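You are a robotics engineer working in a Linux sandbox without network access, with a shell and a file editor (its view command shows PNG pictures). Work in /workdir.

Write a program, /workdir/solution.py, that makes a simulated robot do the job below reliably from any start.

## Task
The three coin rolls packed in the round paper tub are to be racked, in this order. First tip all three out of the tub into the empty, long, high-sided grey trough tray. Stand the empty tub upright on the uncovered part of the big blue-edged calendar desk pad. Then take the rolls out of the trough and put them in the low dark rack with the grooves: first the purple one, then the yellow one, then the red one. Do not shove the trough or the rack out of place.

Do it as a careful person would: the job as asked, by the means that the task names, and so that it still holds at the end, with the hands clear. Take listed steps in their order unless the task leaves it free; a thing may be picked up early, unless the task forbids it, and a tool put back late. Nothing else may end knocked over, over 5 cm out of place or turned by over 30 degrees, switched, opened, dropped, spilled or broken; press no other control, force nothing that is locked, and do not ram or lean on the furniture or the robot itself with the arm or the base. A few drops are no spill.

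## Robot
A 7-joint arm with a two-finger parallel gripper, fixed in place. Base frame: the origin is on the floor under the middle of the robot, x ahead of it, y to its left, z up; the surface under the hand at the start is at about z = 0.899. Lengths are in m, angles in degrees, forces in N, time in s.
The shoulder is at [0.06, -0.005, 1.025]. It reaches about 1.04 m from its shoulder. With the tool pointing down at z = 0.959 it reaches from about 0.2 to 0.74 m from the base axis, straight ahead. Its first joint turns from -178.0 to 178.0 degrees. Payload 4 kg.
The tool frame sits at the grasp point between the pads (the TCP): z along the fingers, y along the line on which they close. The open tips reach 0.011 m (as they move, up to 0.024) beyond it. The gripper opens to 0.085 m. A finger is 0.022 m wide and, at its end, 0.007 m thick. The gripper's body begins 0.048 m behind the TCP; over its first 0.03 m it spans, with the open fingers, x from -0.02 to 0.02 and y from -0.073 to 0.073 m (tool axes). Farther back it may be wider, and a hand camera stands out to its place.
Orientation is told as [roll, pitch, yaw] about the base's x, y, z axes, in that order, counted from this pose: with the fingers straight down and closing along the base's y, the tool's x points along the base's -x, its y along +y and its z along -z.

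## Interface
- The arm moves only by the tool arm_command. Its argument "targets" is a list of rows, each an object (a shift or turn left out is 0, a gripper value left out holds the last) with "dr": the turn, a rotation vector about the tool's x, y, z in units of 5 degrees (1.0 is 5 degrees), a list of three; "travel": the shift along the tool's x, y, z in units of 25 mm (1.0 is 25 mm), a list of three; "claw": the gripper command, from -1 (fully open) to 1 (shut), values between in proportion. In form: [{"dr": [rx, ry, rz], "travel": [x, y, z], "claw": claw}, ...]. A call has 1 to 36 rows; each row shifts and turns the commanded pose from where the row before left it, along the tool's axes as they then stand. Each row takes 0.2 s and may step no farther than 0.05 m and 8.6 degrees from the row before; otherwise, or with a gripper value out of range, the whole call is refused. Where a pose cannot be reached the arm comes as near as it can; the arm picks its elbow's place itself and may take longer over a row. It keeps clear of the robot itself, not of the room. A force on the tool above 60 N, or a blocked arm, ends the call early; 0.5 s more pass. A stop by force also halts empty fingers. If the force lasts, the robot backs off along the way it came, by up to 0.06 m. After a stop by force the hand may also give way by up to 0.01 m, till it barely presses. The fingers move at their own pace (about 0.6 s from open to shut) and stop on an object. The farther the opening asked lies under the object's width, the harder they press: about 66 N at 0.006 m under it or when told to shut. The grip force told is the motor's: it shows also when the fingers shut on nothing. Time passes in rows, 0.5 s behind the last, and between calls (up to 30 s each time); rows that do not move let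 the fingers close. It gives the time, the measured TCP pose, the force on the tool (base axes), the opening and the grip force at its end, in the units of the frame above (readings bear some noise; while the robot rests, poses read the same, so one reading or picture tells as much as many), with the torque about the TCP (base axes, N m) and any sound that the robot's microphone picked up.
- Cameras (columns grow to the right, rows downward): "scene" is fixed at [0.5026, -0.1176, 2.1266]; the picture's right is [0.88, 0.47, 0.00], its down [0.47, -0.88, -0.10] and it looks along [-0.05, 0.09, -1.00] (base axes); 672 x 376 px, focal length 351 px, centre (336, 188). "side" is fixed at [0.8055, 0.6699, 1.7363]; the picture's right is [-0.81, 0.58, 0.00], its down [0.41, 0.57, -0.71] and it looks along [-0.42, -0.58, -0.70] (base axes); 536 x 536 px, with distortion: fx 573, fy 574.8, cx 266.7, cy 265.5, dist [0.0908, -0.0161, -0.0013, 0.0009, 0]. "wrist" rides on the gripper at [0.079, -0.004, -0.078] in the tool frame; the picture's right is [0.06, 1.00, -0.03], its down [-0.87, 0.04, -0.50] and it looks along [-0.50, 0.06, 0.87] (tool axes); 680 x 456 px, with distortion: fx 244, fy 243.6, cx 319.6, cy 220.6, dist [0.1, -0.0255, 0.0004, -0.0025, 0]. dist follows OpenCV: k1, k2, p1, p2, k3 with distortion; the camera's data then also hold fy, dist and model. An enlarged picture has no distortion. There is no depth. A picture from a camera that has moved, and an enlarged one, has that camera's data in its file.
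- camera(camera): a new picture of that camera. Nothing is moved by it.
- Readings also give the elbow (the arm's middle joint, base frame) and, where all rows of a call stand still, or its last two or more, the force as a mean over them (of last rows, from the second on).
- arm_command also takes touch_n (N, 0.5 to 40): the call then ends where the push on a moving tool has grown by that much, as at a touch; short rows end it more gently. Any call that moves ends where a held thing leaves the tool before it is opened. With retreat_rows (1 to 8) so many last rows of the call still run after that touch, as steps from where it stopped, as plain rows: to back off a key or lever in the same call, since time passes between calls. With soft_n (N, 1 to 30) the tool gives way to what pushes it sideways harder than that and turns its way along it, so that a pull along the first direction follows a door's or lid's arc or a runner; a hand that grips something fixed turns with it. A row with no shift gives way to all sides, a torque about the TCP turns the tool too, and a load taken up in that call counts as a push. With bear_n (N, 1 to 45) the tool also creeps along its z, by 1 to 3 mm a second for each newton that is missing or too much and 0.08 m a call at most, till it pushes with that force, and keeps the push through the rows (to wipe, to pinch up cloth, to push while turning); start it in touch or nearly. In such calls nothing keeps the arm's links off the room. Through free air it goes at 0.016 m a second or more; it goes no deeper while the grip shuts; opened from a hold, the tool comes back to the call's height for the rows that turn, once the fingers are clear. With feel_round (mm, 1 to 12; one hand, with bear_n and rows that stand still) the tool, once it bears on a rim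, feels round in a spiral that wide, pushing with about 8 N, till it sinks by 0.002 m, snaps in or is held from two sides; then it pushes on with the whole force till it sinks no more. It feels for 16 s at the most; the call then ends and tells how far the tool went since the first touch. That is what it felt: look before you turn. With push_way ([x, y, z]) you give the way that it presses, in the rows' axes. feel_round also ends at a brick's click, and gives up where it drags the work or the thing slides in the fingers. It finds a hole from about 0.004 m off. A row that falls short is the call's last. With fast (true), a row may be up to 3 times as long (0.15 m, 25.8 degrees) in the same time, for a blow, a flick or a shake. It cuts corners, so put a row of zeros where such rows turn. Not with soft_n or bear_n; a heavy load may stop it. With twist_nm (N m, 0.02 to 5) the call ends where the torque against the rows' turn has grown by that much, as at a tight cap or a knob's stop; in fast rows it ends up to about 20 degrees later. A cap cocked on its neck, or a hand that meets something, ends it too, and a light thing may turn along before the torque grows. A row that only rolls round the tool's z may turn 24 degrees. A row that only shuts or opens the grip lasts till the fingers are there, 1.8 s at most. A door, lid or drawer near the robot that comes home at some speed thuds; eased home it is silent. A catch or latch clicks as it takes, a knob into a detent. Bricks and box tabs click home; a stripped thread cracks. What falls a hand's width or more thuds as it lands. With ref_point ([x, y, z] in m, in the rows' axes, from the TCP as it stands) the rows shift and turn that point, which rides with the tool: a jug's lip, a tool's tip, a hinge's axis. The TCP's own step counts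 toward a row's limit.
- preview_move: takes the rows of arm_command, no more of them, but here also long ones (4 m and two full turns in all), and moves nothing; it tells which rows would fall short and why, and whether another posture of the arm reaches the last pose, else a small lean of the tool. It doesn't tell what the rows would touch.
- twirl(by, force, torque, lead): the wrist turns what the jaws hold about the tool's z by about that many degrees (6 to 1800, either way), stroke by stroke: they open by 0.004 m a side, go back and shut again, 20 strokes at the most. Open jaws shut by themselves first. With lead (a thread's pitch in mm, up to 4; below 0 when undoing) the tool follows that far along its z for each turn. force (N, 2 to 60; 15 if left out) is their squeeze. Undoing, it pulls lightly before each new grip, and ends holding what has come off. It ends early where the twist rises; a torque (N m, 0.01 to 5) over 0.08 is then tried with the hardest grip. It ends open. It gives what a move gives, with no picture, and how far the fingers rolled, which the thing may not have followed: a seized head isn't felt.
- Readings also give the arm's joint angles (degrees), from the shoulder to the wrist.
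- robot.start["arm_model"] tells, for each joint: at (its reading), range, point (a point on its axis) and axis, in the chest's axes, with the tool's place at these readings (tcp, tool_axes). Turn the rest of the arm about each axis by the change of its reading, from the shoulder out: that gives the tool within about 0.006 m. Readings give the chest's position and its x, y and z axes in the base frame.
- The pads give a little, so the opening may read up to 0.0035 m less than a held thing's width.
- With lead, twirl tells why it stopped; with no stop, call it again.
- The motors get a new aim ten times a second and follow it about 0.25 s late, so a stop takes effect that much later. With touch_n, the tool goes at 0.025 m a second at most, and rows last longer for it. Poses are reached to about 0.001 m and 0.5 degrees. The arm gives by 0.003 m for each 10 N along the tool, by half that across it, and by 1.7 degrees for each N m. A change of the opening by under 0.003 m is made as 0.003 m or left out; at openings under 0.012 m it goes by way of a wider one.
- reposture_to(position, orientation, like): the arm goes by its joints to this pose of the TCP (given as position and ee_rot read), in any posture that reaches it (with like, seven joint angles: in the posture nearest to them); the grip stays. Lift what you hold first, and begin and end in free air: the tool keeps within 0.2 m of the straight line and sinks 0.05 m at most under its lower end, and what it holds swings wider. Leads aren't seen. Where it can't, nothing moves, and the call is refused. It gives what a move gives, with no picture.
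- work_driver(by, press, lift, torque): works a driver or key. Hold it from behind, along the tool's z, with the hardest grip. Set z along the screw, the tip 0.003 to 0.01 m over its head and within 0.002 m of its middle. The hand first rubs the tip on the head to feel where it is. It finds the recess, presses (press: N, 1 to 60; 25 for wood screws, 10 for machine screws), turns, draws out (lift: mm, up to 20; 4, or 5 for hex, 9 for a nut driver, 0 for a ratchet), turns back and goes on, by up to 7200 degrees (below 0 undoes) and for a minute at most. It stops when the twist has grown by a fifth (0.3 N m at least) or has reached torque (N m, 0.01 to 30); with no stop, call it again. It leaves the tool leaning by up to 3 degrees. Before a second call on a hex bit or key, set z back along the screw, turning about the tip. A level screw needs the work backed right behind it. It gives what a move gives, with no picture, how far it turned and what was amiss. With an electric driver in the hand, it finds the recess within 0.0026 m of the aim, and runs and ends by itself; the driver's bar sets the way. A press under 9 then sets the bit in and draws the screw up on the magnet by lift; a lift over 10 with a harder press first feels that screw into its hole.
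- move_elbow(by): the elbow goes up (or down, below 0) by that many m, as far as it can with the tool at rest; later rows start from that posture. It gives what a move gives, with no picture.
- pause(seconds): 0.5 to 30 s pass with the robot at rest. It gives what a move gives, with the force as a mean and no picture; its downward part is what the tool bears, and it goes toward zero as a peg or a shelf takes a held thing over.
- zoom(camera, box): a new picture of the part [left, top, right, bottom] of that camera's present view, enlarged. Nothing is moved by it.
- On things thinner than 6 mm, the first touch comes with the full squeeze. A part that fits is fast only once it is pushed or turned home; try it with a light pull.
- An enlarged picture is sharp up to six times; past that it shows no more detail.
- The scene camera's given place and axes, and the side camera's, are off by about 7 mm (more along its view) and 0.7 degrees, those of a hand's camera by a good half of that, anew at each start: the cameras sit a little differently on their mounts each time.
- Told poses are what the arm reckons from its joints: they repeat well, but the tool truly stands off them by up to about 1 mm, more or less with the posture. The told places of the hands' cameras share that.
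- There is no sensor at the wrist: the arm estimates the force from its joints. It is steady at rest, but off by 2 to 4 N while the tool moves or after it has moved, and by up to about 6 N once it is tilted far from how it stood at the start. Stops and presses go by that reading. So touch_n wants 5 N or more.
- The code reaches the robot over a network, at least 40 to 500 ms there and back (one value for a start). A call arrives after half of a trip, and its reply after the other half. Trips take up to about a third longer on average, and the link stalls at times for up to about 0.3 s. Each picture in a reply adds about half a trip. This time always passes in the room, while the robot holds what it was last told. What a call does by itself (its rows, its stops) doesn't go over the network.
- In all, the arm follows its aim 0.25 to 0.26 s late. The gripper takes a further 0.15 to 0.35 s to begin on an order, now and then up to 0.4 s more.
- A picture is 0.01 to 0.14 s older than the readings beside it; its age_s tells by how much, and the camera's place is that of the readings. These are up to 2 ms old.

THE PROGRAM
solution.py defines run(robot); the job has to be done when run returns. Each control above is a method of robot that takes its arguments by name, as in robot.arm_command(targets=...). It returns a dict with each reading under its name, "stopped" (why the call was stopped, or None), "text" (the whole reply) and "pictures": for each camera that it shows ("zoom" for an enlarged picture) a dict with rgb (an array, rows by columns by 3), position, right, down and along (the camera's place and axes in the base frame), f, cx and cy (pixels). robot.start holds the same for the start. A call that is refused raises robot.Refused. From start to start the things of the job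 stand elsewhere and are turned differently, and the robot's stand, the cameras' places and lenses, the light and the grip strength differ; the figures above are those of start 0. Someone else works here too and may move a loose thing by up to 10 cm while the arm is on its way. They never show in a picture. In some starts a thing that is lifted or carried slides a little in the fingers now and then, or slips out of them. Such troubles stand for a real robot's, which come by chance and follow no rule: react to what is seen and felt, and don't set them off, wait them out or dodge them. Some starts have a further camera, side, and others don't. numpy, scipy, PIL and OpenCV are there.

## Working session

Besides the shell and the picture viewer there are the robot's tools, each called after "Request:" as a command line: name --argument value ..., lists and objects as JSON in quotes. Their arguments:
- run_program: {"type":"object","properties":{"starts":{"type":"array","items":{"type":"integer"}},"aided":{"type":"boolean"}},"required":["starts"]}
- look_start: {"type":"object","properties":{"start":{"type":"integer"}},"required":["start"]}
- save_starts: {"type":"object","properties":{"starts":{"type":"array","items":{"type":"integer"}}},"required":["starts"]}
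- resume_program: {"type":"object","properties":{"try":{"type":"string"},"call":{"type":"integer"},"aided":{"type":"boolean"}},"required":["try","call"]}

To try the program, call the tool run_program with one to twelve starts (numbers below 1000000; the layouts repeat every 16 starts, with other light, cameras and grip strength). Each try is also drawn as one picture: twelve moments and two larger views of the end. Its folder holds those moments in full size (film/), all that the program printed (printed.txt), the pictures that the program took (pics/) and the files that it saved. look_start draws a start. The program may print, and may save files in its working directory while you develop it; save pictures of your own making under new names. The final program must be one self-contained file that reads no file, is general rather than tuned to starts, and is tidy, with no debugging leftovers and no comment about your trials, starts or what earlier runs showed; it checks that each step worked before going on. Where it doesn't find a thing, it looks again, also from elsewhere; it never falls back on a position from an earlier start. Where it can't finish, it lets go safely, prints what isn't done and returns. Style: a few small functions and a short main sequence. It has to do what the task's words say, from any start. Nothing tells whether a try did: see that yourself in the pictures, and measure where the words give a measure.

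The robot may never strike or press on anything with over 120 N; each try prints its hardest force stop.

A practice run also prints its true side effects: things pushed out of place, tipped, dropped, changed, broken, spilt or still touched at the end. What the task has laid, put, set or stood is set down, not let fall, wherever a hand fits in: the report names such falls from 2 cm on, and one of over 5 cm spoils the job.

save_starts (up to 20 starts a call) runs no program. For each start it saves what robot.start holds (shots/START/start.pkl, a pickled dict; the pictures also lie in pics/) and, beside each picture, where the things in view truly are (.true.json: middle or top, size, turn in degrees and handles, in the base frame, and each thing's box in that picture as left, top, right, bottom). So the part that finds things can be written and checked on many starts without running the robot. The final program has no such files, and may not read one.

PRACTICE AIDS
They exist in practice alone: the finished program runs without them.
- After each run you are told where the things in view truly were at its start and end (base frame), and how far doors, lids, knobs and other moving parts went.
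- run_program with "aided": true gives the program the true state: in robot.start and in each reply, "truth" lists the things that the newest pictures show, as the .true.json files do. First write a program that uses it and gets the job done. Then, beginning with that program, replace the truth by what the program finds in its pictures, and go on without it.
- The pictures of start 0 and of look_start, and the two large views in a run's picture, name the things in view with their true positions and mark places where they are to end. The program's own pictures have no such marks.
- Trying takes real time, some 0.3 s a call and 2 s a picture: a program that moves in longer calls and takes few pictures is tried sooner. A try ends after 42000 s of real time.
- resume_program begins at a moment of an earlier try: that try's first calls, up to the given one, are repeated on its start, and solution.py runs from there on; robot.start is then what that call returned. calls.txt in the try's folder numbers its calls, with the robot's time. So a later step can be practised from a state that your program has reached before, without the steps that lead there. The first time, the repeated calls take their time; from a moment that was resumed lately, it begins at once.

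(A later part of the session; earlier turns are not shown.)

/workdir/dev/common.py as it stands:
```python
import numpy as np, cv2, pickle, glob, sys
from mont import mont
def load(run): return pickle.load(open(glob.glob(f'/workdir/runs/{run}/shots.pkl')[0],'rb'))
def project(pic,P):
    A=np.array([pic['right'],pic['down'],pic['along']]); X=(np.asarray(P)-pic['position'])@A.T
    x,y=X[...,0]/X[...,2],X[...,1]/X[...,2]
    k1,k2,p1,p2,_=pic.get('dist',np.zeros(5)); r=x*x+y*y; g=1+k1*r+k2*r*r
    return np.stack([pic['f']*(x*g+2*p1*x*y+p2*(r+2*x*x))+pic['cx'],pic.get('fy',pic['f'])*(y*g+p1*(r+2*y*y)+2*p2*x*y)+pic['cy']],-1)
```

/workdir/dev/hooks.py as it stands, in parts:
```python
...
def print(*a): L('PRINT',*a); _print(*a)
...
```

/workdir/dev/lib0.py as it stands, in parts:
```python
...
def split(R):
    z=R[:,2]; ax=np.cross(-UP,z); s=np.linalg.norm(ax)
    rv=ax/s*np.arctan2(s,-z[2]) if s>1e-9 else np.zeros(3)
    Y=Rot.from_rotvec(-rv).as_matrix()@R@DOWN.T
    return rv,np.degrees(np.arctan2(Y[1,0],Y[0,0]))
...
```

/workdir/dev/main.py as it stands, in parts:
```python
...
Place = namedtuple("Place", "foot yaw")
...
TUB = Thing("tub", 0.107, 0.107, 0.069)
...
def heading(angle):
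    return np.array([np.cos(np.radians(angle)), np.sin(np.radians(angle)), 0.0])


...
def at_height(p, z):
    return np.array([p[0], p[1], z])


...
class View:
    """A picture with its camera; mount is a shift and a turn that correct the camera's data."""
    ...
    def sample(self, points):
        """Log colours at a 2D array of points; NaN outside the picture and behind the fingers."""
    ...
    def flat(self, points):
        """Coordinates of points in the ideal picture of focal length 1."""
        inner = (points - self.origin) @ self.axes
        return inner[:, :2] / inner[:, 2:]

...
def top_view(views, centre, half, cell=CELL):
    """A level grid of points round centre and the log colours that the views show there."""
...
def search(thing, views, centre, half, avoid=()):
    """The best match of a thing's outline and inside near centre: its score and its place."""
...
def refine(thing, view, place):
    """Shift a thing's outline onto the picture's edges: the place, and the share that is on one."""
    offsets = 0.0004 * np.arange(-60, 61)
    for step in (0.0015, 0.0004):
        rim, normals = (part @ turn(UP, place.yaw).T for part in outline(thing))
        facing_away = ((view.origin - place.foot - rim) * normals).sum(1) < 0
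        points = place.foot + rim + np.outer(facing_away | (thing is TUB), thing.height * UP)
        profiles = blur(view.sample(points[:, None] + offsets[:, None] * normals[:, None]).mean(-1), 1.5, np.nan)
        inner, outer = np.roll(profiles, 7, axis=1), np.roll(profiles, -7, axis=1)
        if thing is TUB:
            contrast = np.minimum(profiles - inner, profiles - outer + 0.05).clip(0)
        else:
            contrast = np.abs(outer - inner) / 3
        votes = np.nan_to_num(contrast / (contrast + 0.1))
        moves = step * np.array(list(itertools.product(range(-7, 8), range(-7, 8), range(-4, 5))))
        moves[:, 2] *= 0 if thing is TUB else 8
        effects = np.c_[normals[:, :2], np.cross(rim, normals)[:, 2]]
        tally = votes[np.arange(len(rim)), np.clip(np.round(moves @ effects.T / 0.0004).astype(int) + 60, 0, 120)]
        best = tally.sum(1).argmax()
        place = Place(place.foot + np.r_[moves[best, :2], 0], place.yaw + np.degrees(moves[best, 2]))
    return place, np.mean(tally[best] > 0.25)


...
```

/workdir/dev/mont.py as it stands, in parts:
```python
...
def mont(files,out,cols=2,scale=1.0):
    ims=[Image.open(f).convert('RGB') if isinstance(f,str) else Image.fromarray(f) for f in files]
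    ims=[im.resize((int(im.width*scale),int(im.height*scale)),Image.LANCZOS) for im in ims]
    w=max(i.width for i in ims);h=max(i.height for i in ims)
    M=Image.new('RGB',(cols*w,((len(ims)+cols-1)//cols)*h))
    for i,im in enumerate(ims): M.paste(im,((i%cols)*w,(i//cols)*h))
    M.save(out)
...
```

```bash
cd /workdir; cat dev/mont.py; ls runs/017_start18 runs/017_start18/film; cat runs/017_start18/log.txt | cut -c1-220
```

```text
import sys
from PIL import Image
def mont(files,out,cols=2,scale=1.0):
    ims=[Image.open(f).convert('RGB') if isinstance(f,str) else Image.fromarray(f) for f in files]
    ims=[im.resize((int(im.width*scale),int(im.height*scale)),Image.LANCZOS) for im in ims]
    w=max(i.width for i in ims);h=max(i.height for i in ims)
    M=Image.new('RGB',(cols*w,((len(ims)+cols-1)//cols)*h))
    for i,im in enumerate(ims): M.paste(im,((i%cols)*w,(i//cols)*h))
    M.save(out)
if __name__=='__main__':
    mont(sys.argv[3:],'/tmp/m.png',int(sys.argv[1]),float(sys.argv[2]))
runs/017_start18:
calls.txt
film
film.png
log.txt
pics
printed.txt
shots.pkl
solution.py

runs/017_start18/film:
00_0s.png
01_11s.png
02_30s.png
03_38s.png
04_49s.png
05_73s.png
06_85s.png
07_105s.png
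08_113s.png
09_128s.png
10_152s.png
11_164s.png
  0.0   #1 picture 0 scene
  0.0 E spot [0.563, 0.326, 0.9] [0.545, 0.324, 0.893]
 11.4   #2 repost 0 [0.5374, 0.3602, 0.9954] q [38, 34, -10, 73, 20, 64, -54] w 0.0851 F [0.3, -0.7, -0.1] 
 11.4   #3 picture 1 wrist
 12.5   #4 arm_co 1 [0.5374, 0.3601, 1.0106] q [38, 33, -10, 71, 20, 66, -53] w 0.0851 F [-0.8, -1.2, -0.8] 
 18.6   #5 repost 0 [0.5574, 0.3126, 1.1188] q [33, 44, 4, 28, -3, 109, 52] w 0.0851 F [-0.6, 1.1, 0.8] 
 18.6   #6 picture 2 wrist
 22.5   #7 repost 0 [0.4919, 0.3151, 1.0557] q [47, 21, -2, 84, 26, 64, 109] w 0.0851 F [-0.7, -0.4, 1.4] 
 22.5   #8 picture 3 wrist
 22.5 E calib (np.float64(0.6), array([-3. , -0.1, -7.1, -0.2, -0.1, -0. ]))
 22.5   #9 picture 4 scene
 22.5 E search rack 1.82 err [13. -7.] 0.0
 22.5 E search trough 1.77 err [  8. -10.] 1.0
 30.5   #10 repost 0 [0.4306, -0.1259, 1.0606] q [-9, 4, 16, 101, -8, 65, 33] w 0.0851 F [1.9, -0.3, -0.4] 
 30.5   #11 picture 5 wrist
 30.5 E search trough 1.66 err [-1. -1.] 1.0
 30.5 E refine trough 0.97 err [-1.4  0.1] 0.8
 30.5   #12 picture 6 scene
 30.5 E search tub 1.69 err [ 2. -9.] 
 37.5   #13 repost 0 [0.5845, 0.0873, 1.0509] q [0, 40, -13, 50, 0, 99, 134] w 0.0851 F [1.4, -1.2, -0.7] 
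 37.5   #14 picture 7 wrist
 37.5 E search tub 0.95 err [-0.5 -2.5] 
 37.5 E refine tub 0.87 err [-0.1 -1.4] 
 39.5   #15 arm_co 1 [0.5845, 0.087, 1.0511] q [0, 40, -13, 50, 0, 99, 134] w 0.0206 F [1.5, -1.4, -0.8] 
 43.3   #16 repost 0 [0.5072, 0.0926, 1.0434] q [60, 6, 30, 117, 46, 41, 86] w 0.0206 F [-1.2, -0.6, 0.9] 
 43.3   #17 preview  row 12, 13 (row 12: joint 6 at its end (1 is at the shoulder); short by 0.008 m and 8.0 degrees; no clear postur
 44.3   #18 repost 0 [0.5073, 0.0925, 1.0433] q [60, 6, 30, 117, 46, 41, 86] w 0.0206 F [-0.9, -0.6, 0.9] 
 44.3   #20 picture 8 wrist
 44.3 E refine tub 0.96 err [-0.1 -1. ] 
 45.8   #21 arm_co 2 [0.5037, 0.0893, 1.0024] q [60, 9, 31, 122, 52, 34, 78] w 0.0206 F [-0.1, -1.2, 0.2] 
 48.0   #22 arm_co 5 [0.5064, 0.0935, 0.9628] q [62, 15, 36, 126, 58, 26, 69] w 0.0206 F [-0.4, 0.0, 1.6] 
 49.3   #23 arm_co 1 [0.5063, 0.0935, 0.9627] q [62, 15, 36, 126, 57, 26, 69] w 0.0059 F [-0.9, -0.4, 2.9] 
 50.9   #24 arm_co 5 [0.5056, 0.0932, 1.024] q [60, 7, 31, 119, 48, 38, 83] w 0.0063 F [-0.3, -0.5, -5.1] 
 55.1   #25 arm_co 18 [0.4475, -0.0711, 1.0234] q [40, 36, 50, 84, 9, 88, 54] w 0.0063 F [0.9, 0.8, -5.6] 
 59.4   #26 arm_co 18 [0.4415, -0.1476, 0.9987] q [-25, 45, 27, 70, -35, 115, 113] w 0.0059 F [1.5, -1.5, -6.7] 
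 64.8   #27 arm_co 24 [0.4424, -0.1304, 0.9897] q [-54, 62, -23, 65, -30, 116, 101] w 0.0059 F [0.5, -3.4, -0.3] 
 69.2   #28 arm_co 19 [0.447, -0.0711, 1.0228] q [5, 31, -10, 83, 32, 97, 28] w 0.0059 F [1.8, 1.6, 0.2] 
 73.3   #29 arm_co 17 [0.5217, 0.2972, 0.9906] q [38, 38, -28, 81, 58, 82, 50] w 0.0059 F [-0.4, -0.5, 0.9] 
 75.4   #30 arm_co 3 [0.5225, 0.2963, 0.9665] q [38, 40, -28, 83, 58, 80, 47] w 0.0059 F [-1.4, -0.4, 1.5] STOP stopped in row 3: the force on the tool changed by as much as was asked; the commanded pose now lies on the 
 76.7   #31 arm_co 1 [0.5225, 0.2963, 0.9664] q [38, 40, -28, 83, 58, 80, 47] w 0.0178 F [-0.8, -0.1, 1.0] 
 77.7   #32 arm_co 2 [0.5216, 0.2969, 1.0007] q [38, 38, -28, 80, 57, 83, 51] w 0.0178 F [-0.9, -0.4, 0.3] 
 77.7   #33 refused reposture_to it found no way there; nothing moved
 77.7   #34 preview  row 1 (row 1: joint 6 at its end (1 is at the shoulder); short by 0.01 m and 6.0 degrees; no clear posture reach
 84.4   #35 repost 0 [0.5073, 0.3473, 1.0506] q [44, 31, 2, 64, 10, 78, -61] w 0.0178 F [-0.2, -2.2, 0.0] 
 84.4   #36 picture 9 wrist
 84.4 E search tub 1.16 err [-1.5 -1.5] 
 84.4 E refine tub 0.33 err [-4.5  4.5] 
 84.4   #37 picture 10 scene
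 84.4 E search tub 1.09 err [ 172. -416.] 
 84.4   #38 refused reposture_to it found no way there; nothing moved
 84.4   #39 preview  row 4, 5 (row 4: joint 4 at its end (1 is at the shoulder); short by 0.115 m and 27.0 degrees; no clear posture 
 88.4   #40 repost 0 [0.7121, -0.0412, 1.0509] q [8, 47, 24, 36, -9, 91, -51] w 0.0178 F [0.0, 0.0, -0.6] 
 88.4   #41 picture 11 wrist
 88.4 E search tub 0.61 err [ 163.5 -397.5] 
 88.4 E refine tub 0.15 err [ 169.8 -392.3] 
 88.4 E search tub 1.08 err [ -2. -11.] 
 88.4   #42 refused reposture_to it found no way there; nothing moved
 88.4   #43 preview  row 3, 4, 5 (row 3: joint 4, 6 at its end (1 is at the shoulder); short by 0.042 m and 27.0 degrees; no clear po
 92.0   #44 repost 0 [0.5119, 0.333, 1.0503] q [43, 31, 2, 65, 9, 78, -61] w 0.0178 F [0.2, -0.4, 0.1] 
 92.0   #45 picture 12 wrist
 92.0 E search tub 1.20 err [-1.5  1.5] 
 92.0 E refine tub 0.22 err [ 8.  11.6] 
 96.1   #46 repost 0 [0.3272, 0.3247, 1.1316] q [37, 6, -15, 86, 2, 76, -2] w 0.0178 F [1.1, 0.0, 0.9] 
 96.1   #47 picture 13 wrist
 99.2   #48 repost 0 [0.465, 0.1135, 1.1321] q [11, 6, -5, 86, 1, 76, -1] w 0.0178 F [0.6, -0.9, 0.0] 
 99.2   #49 picture 14 wrist
102.1   #50 repost 0 [0.4568, -0.1397, 1.1318] q [-29, 6, -11, 85, 1, 77, -2] w 0.0178 F [0.6, -0.1, 0.5] 
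102.1   #51 picture 15 wrist
104.7   #52 repost 0 [0.3049, -0.3419, 1.1317] q [-60, 6, -6, 86, 1, 76, -1] w 0.0178 F [0.6, 0.5, 0.3] 
104.7   #53 picture 16 wrist
104.7 E search tub 0.80 err [-35.  -5.] 
112.8   #54 repost 0 [0.5884, 0.2966, 1.0501] q [23, 58, -16, 14, 5, 117, 133] w 0.0178 F [0.6, -0.8, 0.1] 
112.8   #55 picture 17 wrist
112.8 E search tub 0.99 err [-1.5  1.5] 
112.8 E refine tub 0.37 err [-0.4 -1.1] 
112.8   #56 picture 18 scene
112.8 E search rack 1.82 err [13. -7.] 0.0
112.8   #57 refused reposture_to it found no way there; nothing moved
112.8   #58 preview  row 1, 2, 3, 4, 5, 6 (row 1: joint 6 at its end (1 is at the shoulder); short by 0.05 m and 8.0 degrees; no clea
112.8   #59 refused reposture_to it found no way there; nothing moved
112.8   #60 preview  row 1, 2, 3, 4, 5, 6 (row 1: joint 6 at its end (1 is at the shoulder); short by 0.127 m and 47.0 degrees; no cl
119.7   #61 repost 0 [0.4368, -0.6248, 1.0222] q [-62, 56, 13, 25, -26, 88, 86] w 0.0178 F [0.2, -1.0, 0.5] 
119.7   #62 picture 19 wrist
119.7 E search rack 1.84 err [-2.  2.] 0.0
119.7 E refine rack 1.00 err [-0.9 -0.2] 0.0
124.7   #63 repost 0 [0.4218, -0.115, 1.0605] q [-16, 2, 6, 103, -7, 64, 31] w 0.0178 F [0.1, 0.1, -0.3] 
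124.7   #64 picture 20 wrist
124.7 E search trough 1.51 err [1.6 0.1] 1.0
124.7 E refine trough 0.98 err [-1.   1.2] 0.3
124.7 E roll purple 1 1.00 err [-1.   0.2  0.5] 0.4 pitch 1
124.7 E roll yellow 1 1.00 err [-0.8 -2.2 -0.8] 1.1 pitch -1
124.7 E roll red 1 0.92 err [-1.2 -1.6 -3. ] 0.3 pitch -1
124.7 E grasps purple 610 ('end', 'open 14', 'held', array([ 0. ,  0. , 13.8]), 'lean 1', 'wrist -75') in trough [('p', [-33, 9, 17], 80), ('y', [-138, 27, 15], 90), ('r', [-105, 24, 11], 81)]
128.0   #65 arm_co 1 [0.422, -0.1151, 1.0604] q [-16, 2, 6, 103, -7, 64, 31] w 0.0717 F [0.4, 0.2, -0.3] 
134.0   #66 repost 0 [0.4757, -0.1459, 1.0113] q [-12, 20, 10, 89, -4, 72, -72] w 0.0717 F [0.8, -0.1, -0.5] 
134.0   #67 picture 21 wrist
134.0 E roll purple 2 1.00 err [-0.6  0.2  0.9] 0.3 pitch 1
134.0 E roll yellow 2 1.00 err [-0.1 -0.5  1.8] -0.4 pitch 1
134.0 E roll red 2 0.96 err [-0.6  0.  -0.1] 0.1 pitch 0
134.0 E grasps purple 620 ('end', 'open 14', 'held', array([ 0. ,  0. , 13.8]), 'lean 1', 'wrist -75') in trough [('p', [-33, 9, 17], 80), ('y', [-136, 26, 17], 88), ('r', [-103, 23, 14], 81)]
135.6   #69 arm_co 1 [0.4757, -0.1458, 1.0114] q [-12, 20, 10, 89, -4, 72, -72] w 0.0717 F [0.6, -0.3, -0.5] 
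136.7   #70 arm_co 1 [0.4765, -0.1477, 0.977] q [-12, 22, 10, 92, -4, 67, -71] w 0.0717 F [0.1, -1.2, -0.4] 
139.5   #71 arm_co 6 [0.4767, -0.1475, 0.9215] q [-12, 26, 10, 98, -5, 58, -70] w 0.0717 F [0.8, -0.6, 0.9] 
141.3   #72 arm_co 1 [0.4768, -0.1475, 0.9218] q [-12, 26, 10, 98, -5, 58, -71] w 0.057 F [1.3, -0.7, 0.6] 
143.0   #73 arm_co 5 [0.4768, -0.1473, 0.9829] q [-12, 22, 11, 91, -4, 68, -71] w 0.057 F [1.0, -0.2, -2.4] 
146.8   #74 arm_co 16 [0.4544, -0.5015, 0.9466] q [-49, 51, 8, 46, -6, 84, -17] w 0.057 F [-0.8, -0.1, -1.5] 
148.6   #75 arm_co 3 [0.455, -0.5014, 0.9218] q [-49, 52, 8, 49, -6, 80, -17] w 0.057 F [0.9, -0.4, 2.5] 
150.2   #76 arm_co 1 [0.455, -0.5013, 0.9219] q [-49, 52, 8, 48, -6, 80, -18] w 0.0675 F [1.3, -1.0, 0.1] 
151.8   #77 arm_co 5 [0.4547, -0.5013, 0.9999] q [-49, 51, 8, 36, -6, 94, -18] w 0.0675 F [0.5, -0.3, 0.0] 
151.8   #78 refused reposture_to it found no way there; nothing moved
151.8   #79 preview  row 2, 3 (row 2: joint 4 at its end (1 is at the shoulder); short by 0.034 m and 21.0 degrees; no clear posture 
151.8   #80 refused reposture_to it found no way there; nothing moved
151.8   #81 preview  row 1, 2, 3 (row 1: joint 4 at its end (1 is at the shoulder); short by 0.017 m and 10.0 degrees; no clear postu
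158.6   #82 repost 0 [0.4231, -0.6178, 1.023] q [-64, 52, 8, 33, -21, 83, 87] w 0.0675 F [0.5, -0.7, -0.1] 
158.6   #83 picture 22 wrist
158.6 E search rack 1.90 err [-3.9  2.8] 0.0
158.6 E refine rack 1.00 err [-1.3 -0.2] 0.4
158.6 E roll purple 1 1.00 err [-1.4 -1.4  6. ] -0.3 pitch 0
163.3   #84 repost 0 [0.4222, -0.1138, 1.0606] q [-19, 2, 3, 103, -6, 64, 30] w 0.0675 F [0.1, -0.6, 0.6] 
163.3   #85 picture 23 wrist
163.3 E search trough 1.64 err [-1.   1.2] 1.0
163.3 E refine trough 0.99 err [-1.4  0.8] 0.8
163.3 E roll yellow 1 0.97 err [-0.8 -2.1 -0.8] 0.6 pitch -1
163.3 E roll red 1 0.86 err [-1.3 -1.3 -2.4] 0.5 pitch 0
163.3 E grasps yellow 0 None in trough [('p', [-383, 67, 22], 102), ('y', [-137, 27, 15], 89), ('r', [-104, 25, 12], 81)]
163.3 PRINT Not done: the yellow roll cannot be grasped
163.3 END tub [0.568, 0.322, 0.928] -108.0 0
163.3 END trough [0.483, -0.114, 0.914] 5.0 0
163.3 END rack [0.496, -0.624, 0.899] 108.0 0
163.3 END purple [0.455, -0.5, 0.907] 18.0 0
163.3 END yellow [0.469, -0.25, 0.906] 4.0 60
163.3 END red [0.469, -0.218, 0.905] 176.0 81
163.3 real 215
```

View /workdir/runs/017_start18/film.png

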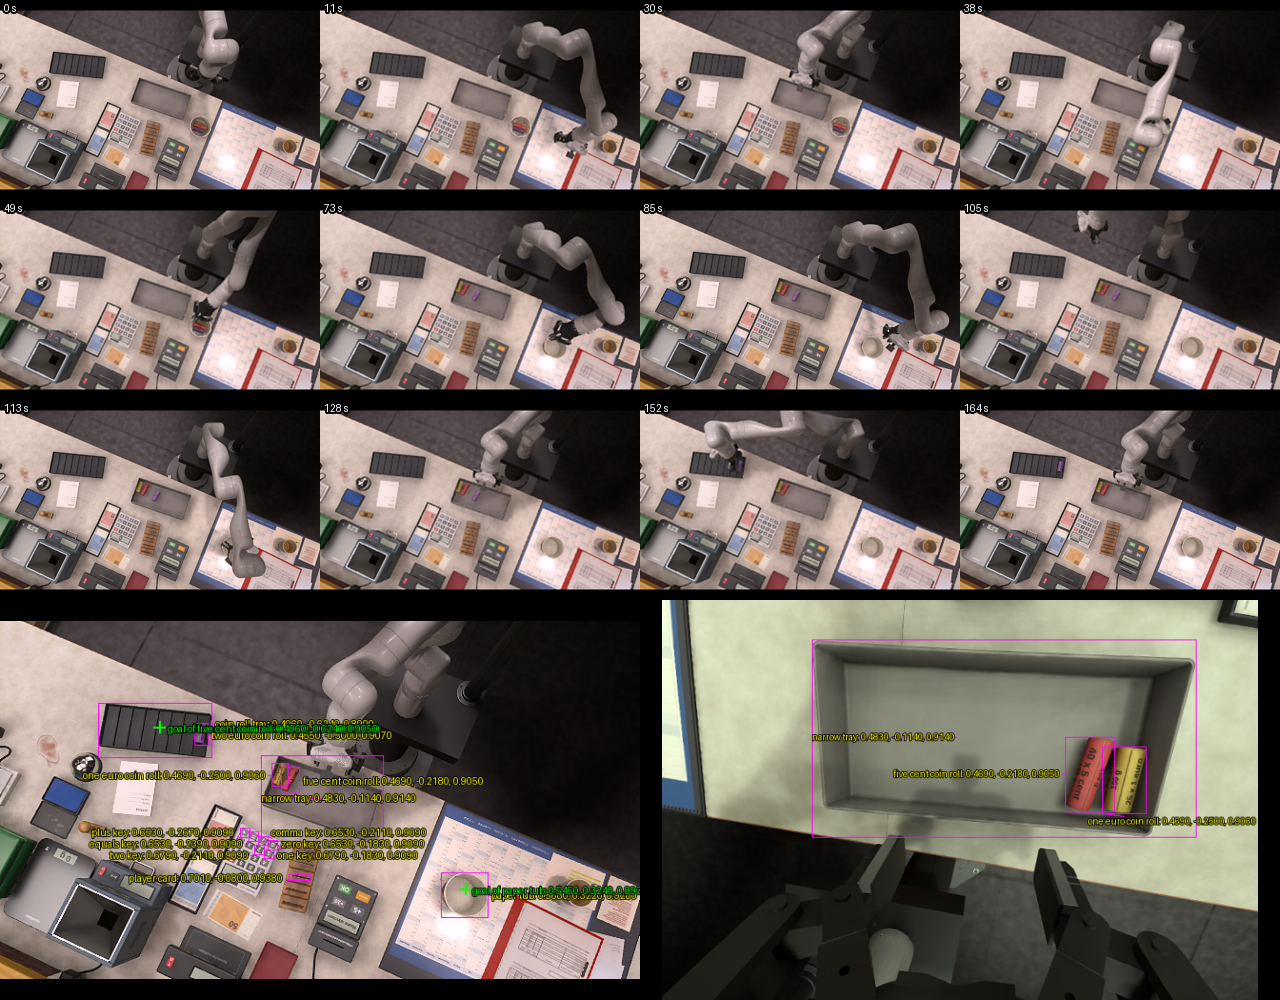

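```bash
cd /workdir/dev && python -c "
from common import *
S=load('017_start18')
mont([S[i]['pic']['rgb'] for i in (7,9,12,20)],'/tmp/m.png',2,1.0)
"
```

```text
(no output)
```

View /tmp/m.png

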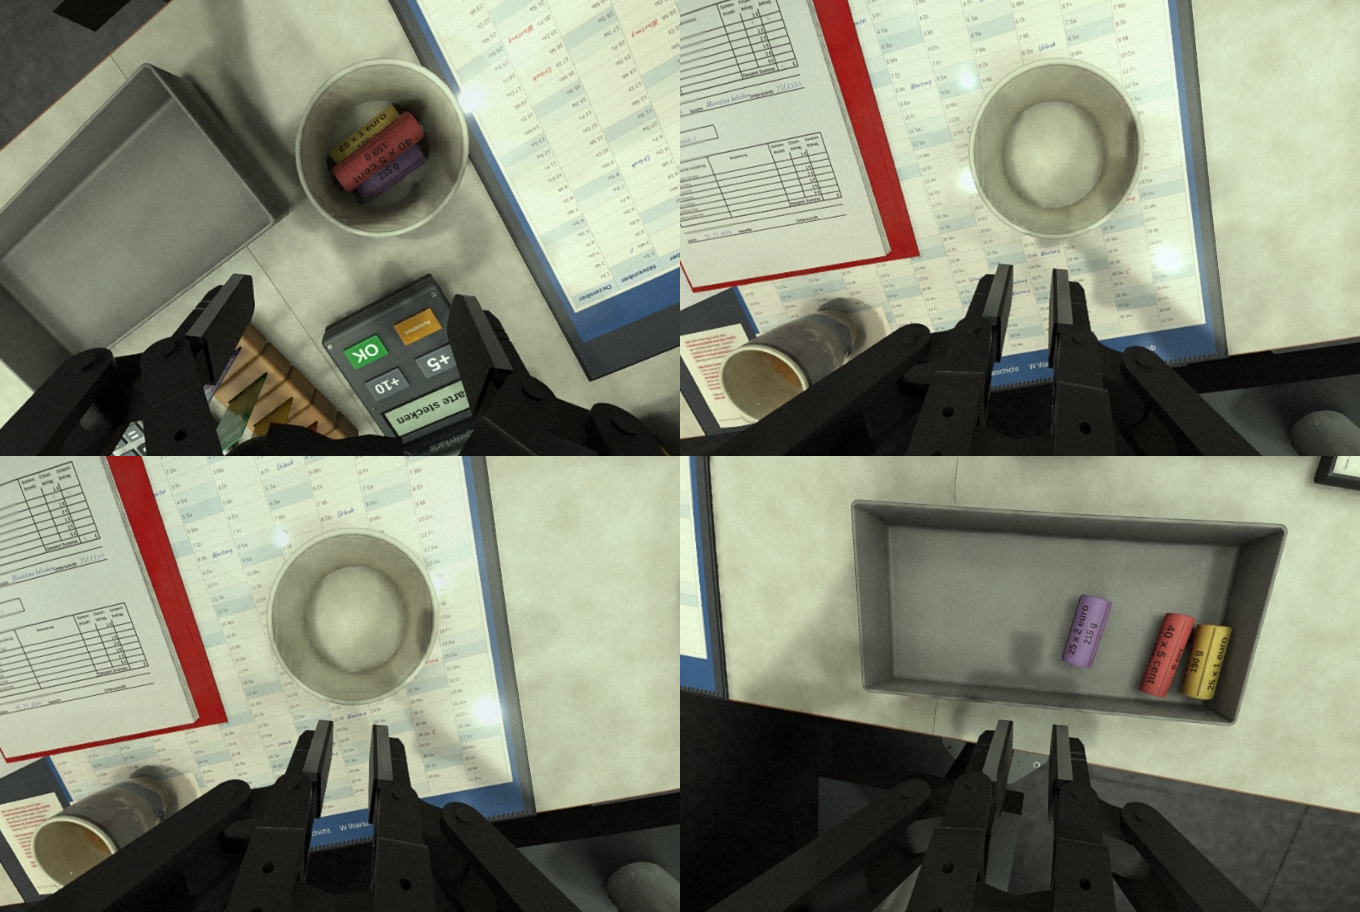

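```bash
cd /workdir && sed -n '20,60p' runs/017_start26/log.txt | cut -c1-200; echo; sed -n '20,45p' runs/017_start28/log.txt | cut -c1-200
```

```text
 55.0   #13 repost 0 [0.5272, 0.147, 1.0757] q [6, 33, -13, 58, -1, 98, 134] w 0.0851 F [-1.3, -0.6, -2.6] 
 55.0   #14 picture 7 wrist
 55.0 E search tub 1.06 err [ 0.5 -1.5] 
 55.0 E refine tub 0.91 err [ 0.5 -1.5] 
 57.4   #15 arm_co 1 [0.5268, 0.1473, 1.0754] q [6, 33, -13, 58, -1, 98, 134] w 0.0209 F [-0.8, -0.4, -1.7] 
 61.3   #16 repost 0 [0.431, 0.1192, 1.0633] q [17, -6, -22, 123, 42, 42, 94] w 0.0209 F [1.7, 0.3, -2.0] 
 61.3   #18 picture 8 wrist
 61.3 E refine tub 0.85 err [ 0.9 -0.7] 
 63.7   #19 arm_co 2 [0.429, 0.1154, 1.023] q [16, -3, -23, 129, 52, 37, 82] w 0.0209 F [0.0, -0.2, -2.2] 
 66.2   #20 arm_co 5 [0.4319, 0.1203, 0.9829] q [18, 3, -25, 133, 66, 35, 64] w 0.0209 F [0.8, 0.6, -1.7] 
 67.8   #21 arm_co 1 [0.4318, 0.1201, 0.9831] q [18, 3, -25, 133, 66, 36, 65] w 0.0059 F [0.7, 1.0, -0.2] 
 69.7   #22 arm_co 5 [0.432, 0.119, 1.0444] q [16, -4, -23, 125, 46, 40, 89] w 0.0059 F [0.8, 0.7, -7.9] 
 74.3     moved trough [0.393, -0.018, 0.933] -> [0.392, -0.039, 0.933] yaw 97.0 tilt 0
 74.3   #23 arm_co 18 [0.3411, 0.0629, 1.044] q [22, 22, -19, 96, 26, 100, 15] w 0.0056 F [-0.3, 0.4, -9.2] 
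 79.1     moved trough [0.392, -0.039, 0.933] -> [0.392, -0.016, 0.933] yaw 100.0 tilt 0
 79.1   #24 arm_co 19 [0.3527, -0.0091, 1.0501] q [-32, 26, -9, 92, -21, 103, 100] w 0.0056 F [-1.0, -1.9, -6.0] 
 84.8     moved trough [0.392, -0.016, 0.933] -> [0.391, -0.009, 0.933] yaw 101.0 tilt 0
 84.8   #25 arm_co 24 [0.3581, -0.0403, 1.0176] q [-43, 49, -12, 87, -28, 114, 116] w 0.0056 F [-0.2, -1.8, -0.8] 
 89.4   #26 arm_co 19 [0.3418, 0.0624, 1.0445] q [17, 23, -27, 96, 28, 102, 12] w 0.0056 F [1.3, 0.0, -2.7] 
 92.8     moved tub [0.382, 0.026, 1.006] -> [0.454, 0.291, 0.946] yaw -107.0 tilt 0
 92.8   #27 arm_co 14 [0.4013, 0.3185, 1.0367] q [40, 29, -42, 92, 57, 88, 45] w 0.0 F [0.9, 1.3, -2.9] STOP stopped in row 13: the held thing left the tool; the commanded pose is now the measured one
 94.2   #28 arm_co 1 [0.4011, 0.3184, 1.0368] q [40, 29, -42, 92, 56, 88, 45] w 0.018 F [0.5, 1.3, -2.8] 
 99.9   #29 repost 0 [0.5096, 0.1416, 1.0754] q [6, 30, -12, 63, -2, 96, 136] w 0.018 F [-0.4, 0.0, -1.5] 
 99.9   #30 picture 9 wrist
 99.9 E search tub 0.71 err [ 17. -33.] 
 99.9 E refine tub 0.19 err [  8.3 -41.3] 
 99.9   #31 picture 10 scene
 99.9 E search tub 1.17 err [ 253. -316.] 
 99.9   #32 refused reposture_to it found no way there; nothing moved
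 99.9   #33 preview  row 2 (row 2: joint 6 at its end (1 is at the shoulder); short by 0.138 m and 11.0 degrees; no clear posture rea
112.2   #34 repost 0 [0.6649, 0.0202, 1.0758] q [17, 38, 25, 49, -6, 88, -51] w 0.018 F [0.3, 0.0, -2.0] 
112.2   #35 picture 11 wrist
112.2 E search tub 0.70 err [ 247.5 -339.5] 
112.2 E refine tub 0.17 err [ 255.3 -340.7] 
112.2 E search tub 1.05 err [19. -4.] 
123.3   #36 repost 0 [0.5339, 0.2765, 1.0757] q [24, 43, -5, 40, -5, 107, 135] w 0.018 F [-0.1, 1.1, -1.7] 
123.3   #37 picture 12 wrist
123.3 E search tub 1.07 err [ 1.5 -3.5] 
123.3 E refine tub 0.57 err [ 0.7 -0.9] 
125.5   #38 arm_co 1 [0.5335, 0.2767, 1.0752] q [24, 43, -5, 40, -5, 107, 136] w 0.0209 F [-0.5, 0.2, -2.9] 
129.7   #39 repost 0 [0.433, 0.2453, 1.063] q [70, 7, 13, 110, 45, 55, 78] w 0.0209 F [1.6, 1.0, -3.5] 

 32.3   #17 picture 8 wrist
 32.3 E calib (np.float64(0.4), array([ 0.7, -4. ,  6.8, -0. ,  0.3, -0.2]))
 32.3   #18 picture 9 scene
 32.3 E search rack 1.88 err [12. 20.] -1.0
 32.3 E search trough 1.43 err [17. 22.] -1.0
 46.5   #19 repost 0 [0.4421, 0.0028, 1.0717] q [12, 11, 3, 91, 11, 80, -101] w 0.0851 F [-0.5, 1.1, -1.3] 
 46.5   #20 picture 10 wrist
 46.5 E search trough 1.24 err [-1. 13.] -1.0
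 46.5 E refine trough 0.88 err [-1.4  0.1] -0.2
 46.5   #21 picture 11 scene
 46.5 E search tub 1.64 err [20. 23.] 
 59.8   #22 repost 0 [0.5713, 0.1738, 1.0611] q [8, 42, -16, 45, 2, 102, 134] w 0.0851 F [0.9, -1.0, -2.0] 
 59.8   #23 picture 12 wrist
 59.8 E search tub 1.19 err [-0.5 -0.5] 
 59.8 E refine tub 0.63 err [ 0.6 -1.7] 
 61.4   #24 arm_co 1 [0.5711, 0.1738, 1.0623] q [8, 42, -16, 45, 2, 102, 134] w 0.0208 F [0.4, 0.0, -1.5] 
 66.0   #25 repost 0 [0.4873, 0.1323, 1.0533] q [65, -4, 37, 123, 39, 27, 118] w 0.0208 F [-1.2, 4.0, -1.1] 
 66.0   #27 picture 13 wrist
 66.0 E refine tub 0.93 err [ 1. -1.] 
 67.0   #28 arm_co 2 [0.487, 0.1271, 1.0122] q [62, 0, 38, 129, 46, 16, 110] w 0.0208 F [-0.6, 4.1, -1.4] 
 69.2   #29 arm_co 5 [0.4881, 0.1328, 0.9724] q [69, 7, 48, 134, 68, 6, 87] w 0.0208 F [-1.2, 3.9, -0.3] 
 70.5   #30 arm_co 1 [0.4878, 0.1324, 0.9719] q [67, 7, 45, 133, 64, 7, 90] w 0.0063 F [-2.3, 2.8, 0.4] 
 72.1   #31 arm_co 5 [0.4877, 0.1322, 1.0335] q [61, -2, 35, 126, 40, 22, 117] w 0.0063 F [-1.5, 4.6, -8.0] 
 77.5     moved trough [0.42, -0.083, 0.925] -> [0.418, -0.088, 0.925] yaw 91.0 tilt 0
 77.5   #32 arm_co 24 [0.3816, 0.0009, 1.033] q [58, 29, 52, 95, 11, 89, 46] w 0.0063 F [-0.5, -0.4, -6.2] 
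 81.8   #33 arm_co 19 [0.3824, -0.0714, 1.0384] q [-9, 35, 42, 86, -33, 115, 120] w 0.0069 F [-1.7, -1.2, -6.8] 
```

```bash
cd /workdir && cat dev/t8.py; python -c "
import json,glob
for s in range(16):
    T=json.load(open(glob.glob(f'shots/{s}/pics/*scene.true.json')[0]))
    T=T if isinstance(T,list) else T.get('things',T)
    D={t['name']:t for t in T}
    print(s,*[(k[:6],D[k]['centre'][:2],D[k]['yaw']) for k in ('paper tub','narrow tray','coin roll tray','five cent coin roll') if k in D])
"
```

```text
from main import *
from common import load
np.set_printoptions(precision=1,suppress=True)
rng=np.random.default_rng(1)
C=[]
for run,ls in (('009_start16',('tub','pregrasp','tubset')),('014_start18',('tub',)),('014_start21',('tub',))):
    S={s['label']:s for s in load(run)}
    for l in ls: C.append((run+l,S[l]['pic'],{t['name']:t for t in S[l]['truth']}['paper tub']))
S=load('016_start16')
for i in (7,8,9): C.append(('16_%d'%i,S[i]['pic'],S[i]['truth']['paper tub']))
for n,pic,t in C:
    f=at_height(t['centre'],t['foot_top_z'][0]); v=View(pic); out=[]
    for d in (0.003,0.008,0.012,0.025,0.06):
        p,q=refine(TUB,v,Place(f+d*heading(rng.uniform(0,360)),0)); out.append('%s %.2f'%(1000*(p.foot-f)[:2],q))
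    sc,p=search(TUB,[v],f,(0.17,0.17))
    print(n,*out,'| %.2f'%sc,1000*(p.foot-f)[:2])
for i,th,n in ((5,TROUGH,'narrow tray'),(12,TROUGH,'narrow tray'),(11,RACK,'coin roll tray'),(15,RACK,'coin roll tray')):
    t=S[i]['truth'][n]; f=at_height(t['centre'],t['foot_top_z'][0]); v=View(S[i]['pic'],np.array([-0.9e-3,-1.5e-3,1.4e-3,0,0.0035,0.01])); out=[]; y=t['yaw']+90*(th is TROUGH)
    for d in (0.003,0.008,0.012,0.025,0.06):
        p,q=refine(th,v,Place(f+d*heading(rng.uniform(0,360)),y+rng.uniform(-2,2))); out.append('%s %.1f %.2f'%(1000*(p.foot-f)[:2],p.yaw-y,q))
    print(n,*out)
0 ('paper ', [0.472, 0.217], -91.0) ('narrow', [0.402, 0.0], 16.0) ('coin r', [0.441, -0.396], 87.0) ('five c', [0.471, 0.216], -86.0)
1 ('paper ', [0.531, 0.15], -77.0) ('narrow', [0.468, -0.068], -7.0) ('coin r', [0.393, -0.59], 98.0) ('five c', [0.53, 0.15], -77.0)
2 ('paper ', [0.537, 0.134], -85.0) ('narrow', [0.483, -0.114], 5.0) ('coin r', [0.496, -0.624], 108.0) ('five c', [0.535, 0.133], -85.0)
3 ('paper ', [0.535, 0.14], -99.0) ('narrow', [0.482, -0.081], -6.0) ('coin r', [0.416, -0.57], 71.0) ('five c', [0.535, 0.14], -95.0)
4 ('paper ', [0.503, 0.128], -79.0) ('narrow', [0.47, -0.11], -2.0) ('coin r', [0.421, -0.557], -78.0) ('five c', [0.502, 0.127], 100.0)
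5 ('paper ', [0.499, 0.175], -83.0) ('narrow', [0.398, -0.088], -177.0) ('coin r', [0.405, -0.419], -102.0) ('five c', [0.494, 0.177], 89.0)
6 ('paper ', [0.524, 0.119], -86.0) ('narrow', [0.345, -0.193], -16.0) ('coin r', [0.381, -0.562], 98.0) ('five c', [0.522, 0.119], -86.0)
7 ('paper ', [0.477, 0.179], -84.0) ('narrow', [0.393, -0.056], 8.0) ('coin r', [0.511, -0.576], -85.0) ('five c', [0.475, 0.179], -85.0)
8 ('paper ', [0.501, 0.171], -106.0) ('narrow', [0.415, -0.054], -168.0) ('coin r', [0.385, -0.404], -68.0) ('five c', [0.499, 0.172], -106.0)
9 ('paper ', [0.492, 0.175], -78.0) ('narrow', [0.493, -0.052], 12.0) ('coin r', [0.502, -0.404], 88.0) ('five c', [0.491, 0.175], -78.0)
10 ('paper ', [0.452, 0.166], -73.0) ('narrow', [0.393, -0.018], 100.0) ('coin r', [0.486, -0.384], -81.0) ('five c', [0.45, 0.165], -73.0)
11 ('paper ', [0.509, 0.095], -101.0) ('narrow', [0.469, -0.127], -10.0) ('coin r', [0.368, -0.459], -51.0) ('five c', [0.508, 0.096], -101.0)
12 ('paper ', [0.495, 0.183], -68.0) ('narrow', [0.42, -0.083], 91.0) ('coin r', [0.503, -0.555], -75.0) ('five c', [0.492, 0.173], 128.0)
13 ('paper ', [0.447, 0.193], -99.0) ('narrow', [0.439, -0.039], 1.0) ('coin r', [0.443, -0.43], 80.0) ('five c', [0.444, 0.194], -101.0)
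14 ('paper ', [0.499, 0.083], -85.0) ('narrow', [0.394, -0.066], 65.0) ('coin r', [0.321, -0.401], 91.0) ('five c', [0.497, 0.082], -85.0)
15 ('paper ', [0.546, 0.17], -103.0) ('narrow', [0.486, -0.051], 3.0) ('coin r', [0.416, -0.442], 109.0) ('five c', [0.541, 0.172], -97.0)
```

```bash
cd /workdir/dev && cat > t8.py <<'EOF'
import main,sys,glob
from main import *
from common import load
np.set_printoptions(precision=1,suppress=True)
def cases():
    C=[]
    for d in sorted(glob.glob('/workdir/runs/0*/shots.pkl')):
        run=d.split('/')[-2]
        if run<'016': continue
        for i,s in enumerate(load(run)):
            if s['cam']!='wrist' or 'paper tub' not in s['truth']: continue
            t=s['truth']['paper tub']; v=View(s['pic']); top=np.array(t['centre'])+[0,0,0.035]
            fl=v.flat(top[None])[0]; dist=np.linalg.norm(top-v.origin)
            if abs(fl[0])<0.5 and -0.6<fl[1]<0.2 and dist<0.26 and t['tilt']<3: C.append((run,i,v,t))
    return C
if __name__=='__main__':
  C=cases()
  for variant in sys.argv[1:]:
    main.X=eval(variant); print(variant)
    rng=np.random.default_rng(1)
    for run,i,v,t in C:
        f=at_height(t['centre'],t['foot_top_z'][0]); out=[]
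        for d in (0.003,0.008,0.06,0.1):
            p,q=refine(TUB,v,Place(f+d*heading(rng.uniform(0,360)),0)); out.append('%s %.2f'%(1000*(p.foot-f)[:2],q) if d<0.02 else '%.2f'%q)
        print(run,i,*out)
EOF
sed -i 's/contrast = np.minimum(profiles - inner, profiles - outer + 0.05).clip(0)/contrast = np.minimum(profiles - inner, profiles - outer + X).clip(0)/' main.py; python t8.py 0.05 0.15 0.3
```

```text
0.05
016_start16 7 [ 1.1 -0.9] 0.95 [ 0.8 -0.9] 0.99 0.12 0.15
016_start16 8 [ 3.4 -1.7] 0.50 [ 3.4 -2. ] 0.51 0.23 0.10
016_start16 9 [-1.4 -0.9] 0.63 [-1.1 -0.8] 0.67 0.12 0.14
017_start18 7 [0.5 2. ] 0.47 [0.5 2.1] 0.47 0.13 0.02
017_start18 8 [ 4.6 -1.5] 0.59 [ 4.7 -0.9] 0.64 0.15 0.09
017_start18 9 [-1.2 -4.2] 0.44 [-0.3 -0. ] 0.47 0.12 0.06
017_start18 12 [-0.1 -3.7] 0.45 [-0.2 -3.8] 0.47 0.10 0.12
017_start18 17 [2.4 3.2] 0.42 [1.9 3.4] 0.42 0.11 0.12
017_start26 7 [ 2.8 -3.6] 0.92 [ 2.8 -3.4] 0.92 0.18 0.02
017_start26 8 [ 5.9 -3.8] 0.42 [ 5.4 -3.1] 0.46 0.12 0.16
017_start26 12 [ 3.7 -2.7] 0.78 [ 3.7 -2.6] 0.78 0.03 0.09
017_start26 13 [ 6.1 -1.4] 0.38 [ 5.3 -0.3] 0.32 0.16 0.12
017_start26 14 [ 3.3 -2.1] 0.69 [ 3.4 -2. ] 0.68 0.12 0.16
017_start26 22 [ 4.1 -1.7] 0.63 [ 4.1 -1.6] 0.64 0.17 0.14
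017_start28 12 [ 3.  -1.3] 0.51 [ 3.2 -1.2] 0.52 0.12 0.07
017_start28 13 [-0.1 -1.6] 0.38 [-0.3 -1. ] 0.38 0.12 0.09
017_start28 14 [-4.2  2.6] 0.38 [-3.6 -2.7] 0.42 0.13 0.17
0.15
016_start16 7 [ 1.1 -1. ] 1.00 [ 0.8 -0.9] 1.00 0.23 0.22
016_start16 8 [ 3.  -2.1] 0.57 [ 2.6 -1.6] 0.58 0.39 0.13
016_start16 9 [-1.4 -1.3] 0.97 [-1.5 -1.2] 0.97 0.28 0.17
017_start18 7 [0.1 2.2] 0.68 [0.5 2.5] 0.69 0.23 0.03
017_start18 8 [ 4.6 -1.5] 0.65 [ 4.  -1.3] 0.64 0.21 0.09
017_start18 9 [-1.5 -4.5] 0.90 [-1.7 -4.2] 0.86 0.24 0.11
017_start18 12 [-3.8 -4.2] 0.93 [-3.9 -4.6] 0.89 0.21 0.18
017_start18 17 [2.  2.5] 0.76 [1.5 4.2] 0.79 0.23 0.14
017_start26 7 [ 2.8 -3.6] 1.00 [ 2.8 -3.4] 1.00 0.37 0.12
017_start26 8 [ 9.2 -4.6] 0.52 [ 5.4 -1.2] 0.46 0.26 0.25
017_start26 12 [ 3.7 -2.7] 0.92 [ 3.7 -2.6] 0.93 0.11 0.16
017_start26 13 [8.3 1.3] 0.60 [ 5.3 -0.3] 0.49 0.22 0.16
017_start26 14 [ 3.3 -2.1] 0.69 [ 3.4 -2. ] 0.68 0.19 0.26
017_start26 22 [ 4.1 -1.7] 0.98 [ 4.1 -2. ] 0.98 0.38 0.14
017_start28 12 [ 0.7 -9.5] 0.75 [ 1.  -9.9] 0.77 0.43 0.07
017_start28 13 [-0.1 -1.6] 0.41 [ 1.3 -3. ] 0.41 0.32 0.25
017_start28 14 [-0.6  4.2] 0.47 [-2.  -3.5] 0.47 0.37 0.31
0.3
016_start16 7 [ 1.1 -0.6] 1.00 [ 1.2 -0.5] 1.00 0.23 0.22
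016_start16 8 [ 3.  -0.6] 0.94 [ 2.7 -0.4] 0.96 0.39 0.17
016_start16 9 [-1.4 -0.9] 1.00 [-1.5 -0.8] 1.00 0.30 0.17
017_start18 7 [0.1 2.6] 0.72 [0.1 2.5] 0.72 0.20 0.03
017_start18 8 [ 4.6 -1.5] 0.65 [ 4.3 -1.2] 0.68 0.21 0.09
017_start18 9 [-1.2 -3.9] 0.91 [-5.3 -2.2] 0.92 0.25 0.11
017_start18 12 [-4.6 -3. ] 0.86 [-4.7 -3. ] 0.86 0.21 0.19
017_start18 17 [0.8 2.1] 0.91 [1.1 2.2] 0.88 0.24 0.17
017_start26 7 [ 2.8 -3.6] 1.00 [ 2.8 -3.4] 1.00 0.31 0.12
017_start26 8 [10.8 -2.7] 0.64 [ 5.4 -0.4] 0.57 0.23 0.27
017_start26 12 [ 3.7 -2.7] 1.00 [ 3.7 -2.6] 1.00 0.11 0.17
017_start26 13 [ 8.  -2.1] 0.82 [-2.4 -3.9] 0.42 0.23 0.22
017_start26 14 [ 3.3 -2.1] 0.69 [ 3.4 -2. ] 0.68 0.21 0.26
017_start26 22 [ 4.1 -1.7] 1.00 [ 4.1 -2. ] 1.00 0.44 0.14
017_start28 12 [-1.6 -8.8] 0.88 [ 1.4 -8.7] 0.92 0.46 0.07
017_start28 13 [ 1.4 -3. ] 0.49 [ 1.6 -3. ] 0.47 0.33 0.31
017_start28 14 [-1.5 -2.2] 0.60 [-1.6 -2.3] 0.57 0.44 0.34
```

```bash
cd /workdir/dev && cat >> common.py <<'EOF'
def mount_of(run):
    import re
    for l in open(f'/workdir/runs/{run}/log.txt'):
        if 'E calib' in l and 'array' in l:
            return np.array([float(x) for x in re.search(r'array\(\[(.*)\]\)',l)[1].split(',')])/[1e3,1e3,1e3,57,57,57]
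    return np.zeros(6)
EOF
sed -i "s/from common import load/from common import */; s/v=View(s\['pic'\]); top/v=View(s['pic'],mount_of(run)); top/" t8.py
python - <<'EOF'
from t8 import *
import main
C=cases(); ims=[]
for run,i,v,t in C:
    top=at_height(t['centre'],t['foot_top_z'][1])
    pts,im=top_view([v],top,(0.07,0.07),0.0006)
    ims.append(np.clip(np.exp(np.nan_to_num(im))-12,0,255).astype(np.uint8))
mont(ims,'/tmp/m.png',6,1.0)
# radial profile
for run,i,v,t in C:
    top=at_height(t['centre'],t['foot_top_z'][1])
    n=np.array([heading(a) for a in range(0,360,3)]); r=np.arange(0.046,0.060,0.001)
    P=v.sample(top+r[None,:,None]*n[:,None]).mean(-1); P=P-P[:,6:7]
    print(run,i,np.round(100*np.nanmedian(P,0)).astype(int))
EOF
```

```text
016_start16 7 [-14 -12 -10  -6  -3  -5   0  24  29  20  13  14  14  14]
016_start16 8 [ -6  -5  -3  -2   3  -3   0  13  29  34  33  22  11 -26]
016_start16 9 [-5 -6 -7 -8 -7 -5  0 10 27 20 15  9 11 12]
017_start18 7 [-24 -21 -15 -12 -10  -7   0  12  23  16  15   8   8   9]
017_start18 8 [-20 -16 -14 -11 -18 -18   0  14  22  22  12  -8 -29 -22]
017_start18 9 [ -9 -11 -13 -13 -12 -11   0  17  25  21  22  23  24  25]
017_start18 12 [ -8  -9 -10 -11  -9 -10   0  15  25  22  20  28  30  29]
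017_start18 17 [-5 -6 -5 -6 -4 -5  0 25 32 26 29 34 33 34]
017_start26 7 [-25 -24 -18 -14 -12 -10   0   9  29  23  25  24  25  25]
017_start26 8 [-16 -15 -13  -9  -5   4   0  -5  -1  10  24  32  29  14]
017_start26 12 [-12 -10  -8  -8  -8  -6   0   6  22  25  21  15  13  13]
017_start26 13 [ -2  -1   0   0   3   4   0 -10 -15  -3  11  23  31  32]
017_start26 14 [-9 -7 -6 -5 -4 -4  0 14 28 25 13  5  6  7]
017_start26 22 [-11 -10 -12 -10  -9  -6   0   7  23  21  23  21  20  21]
017_start28 12 [-23 -20 -18 -14 -11 -14   0  21  25  18  23  22  21  22]
017_start28 13 [-13 -12 -11 -12 -22 -18   0  13  21  21  15   6   5   6]
017_start28 14 [-7 -7 -7 -6 -6 -9  0 22 26 11  7  7  7  8]
```

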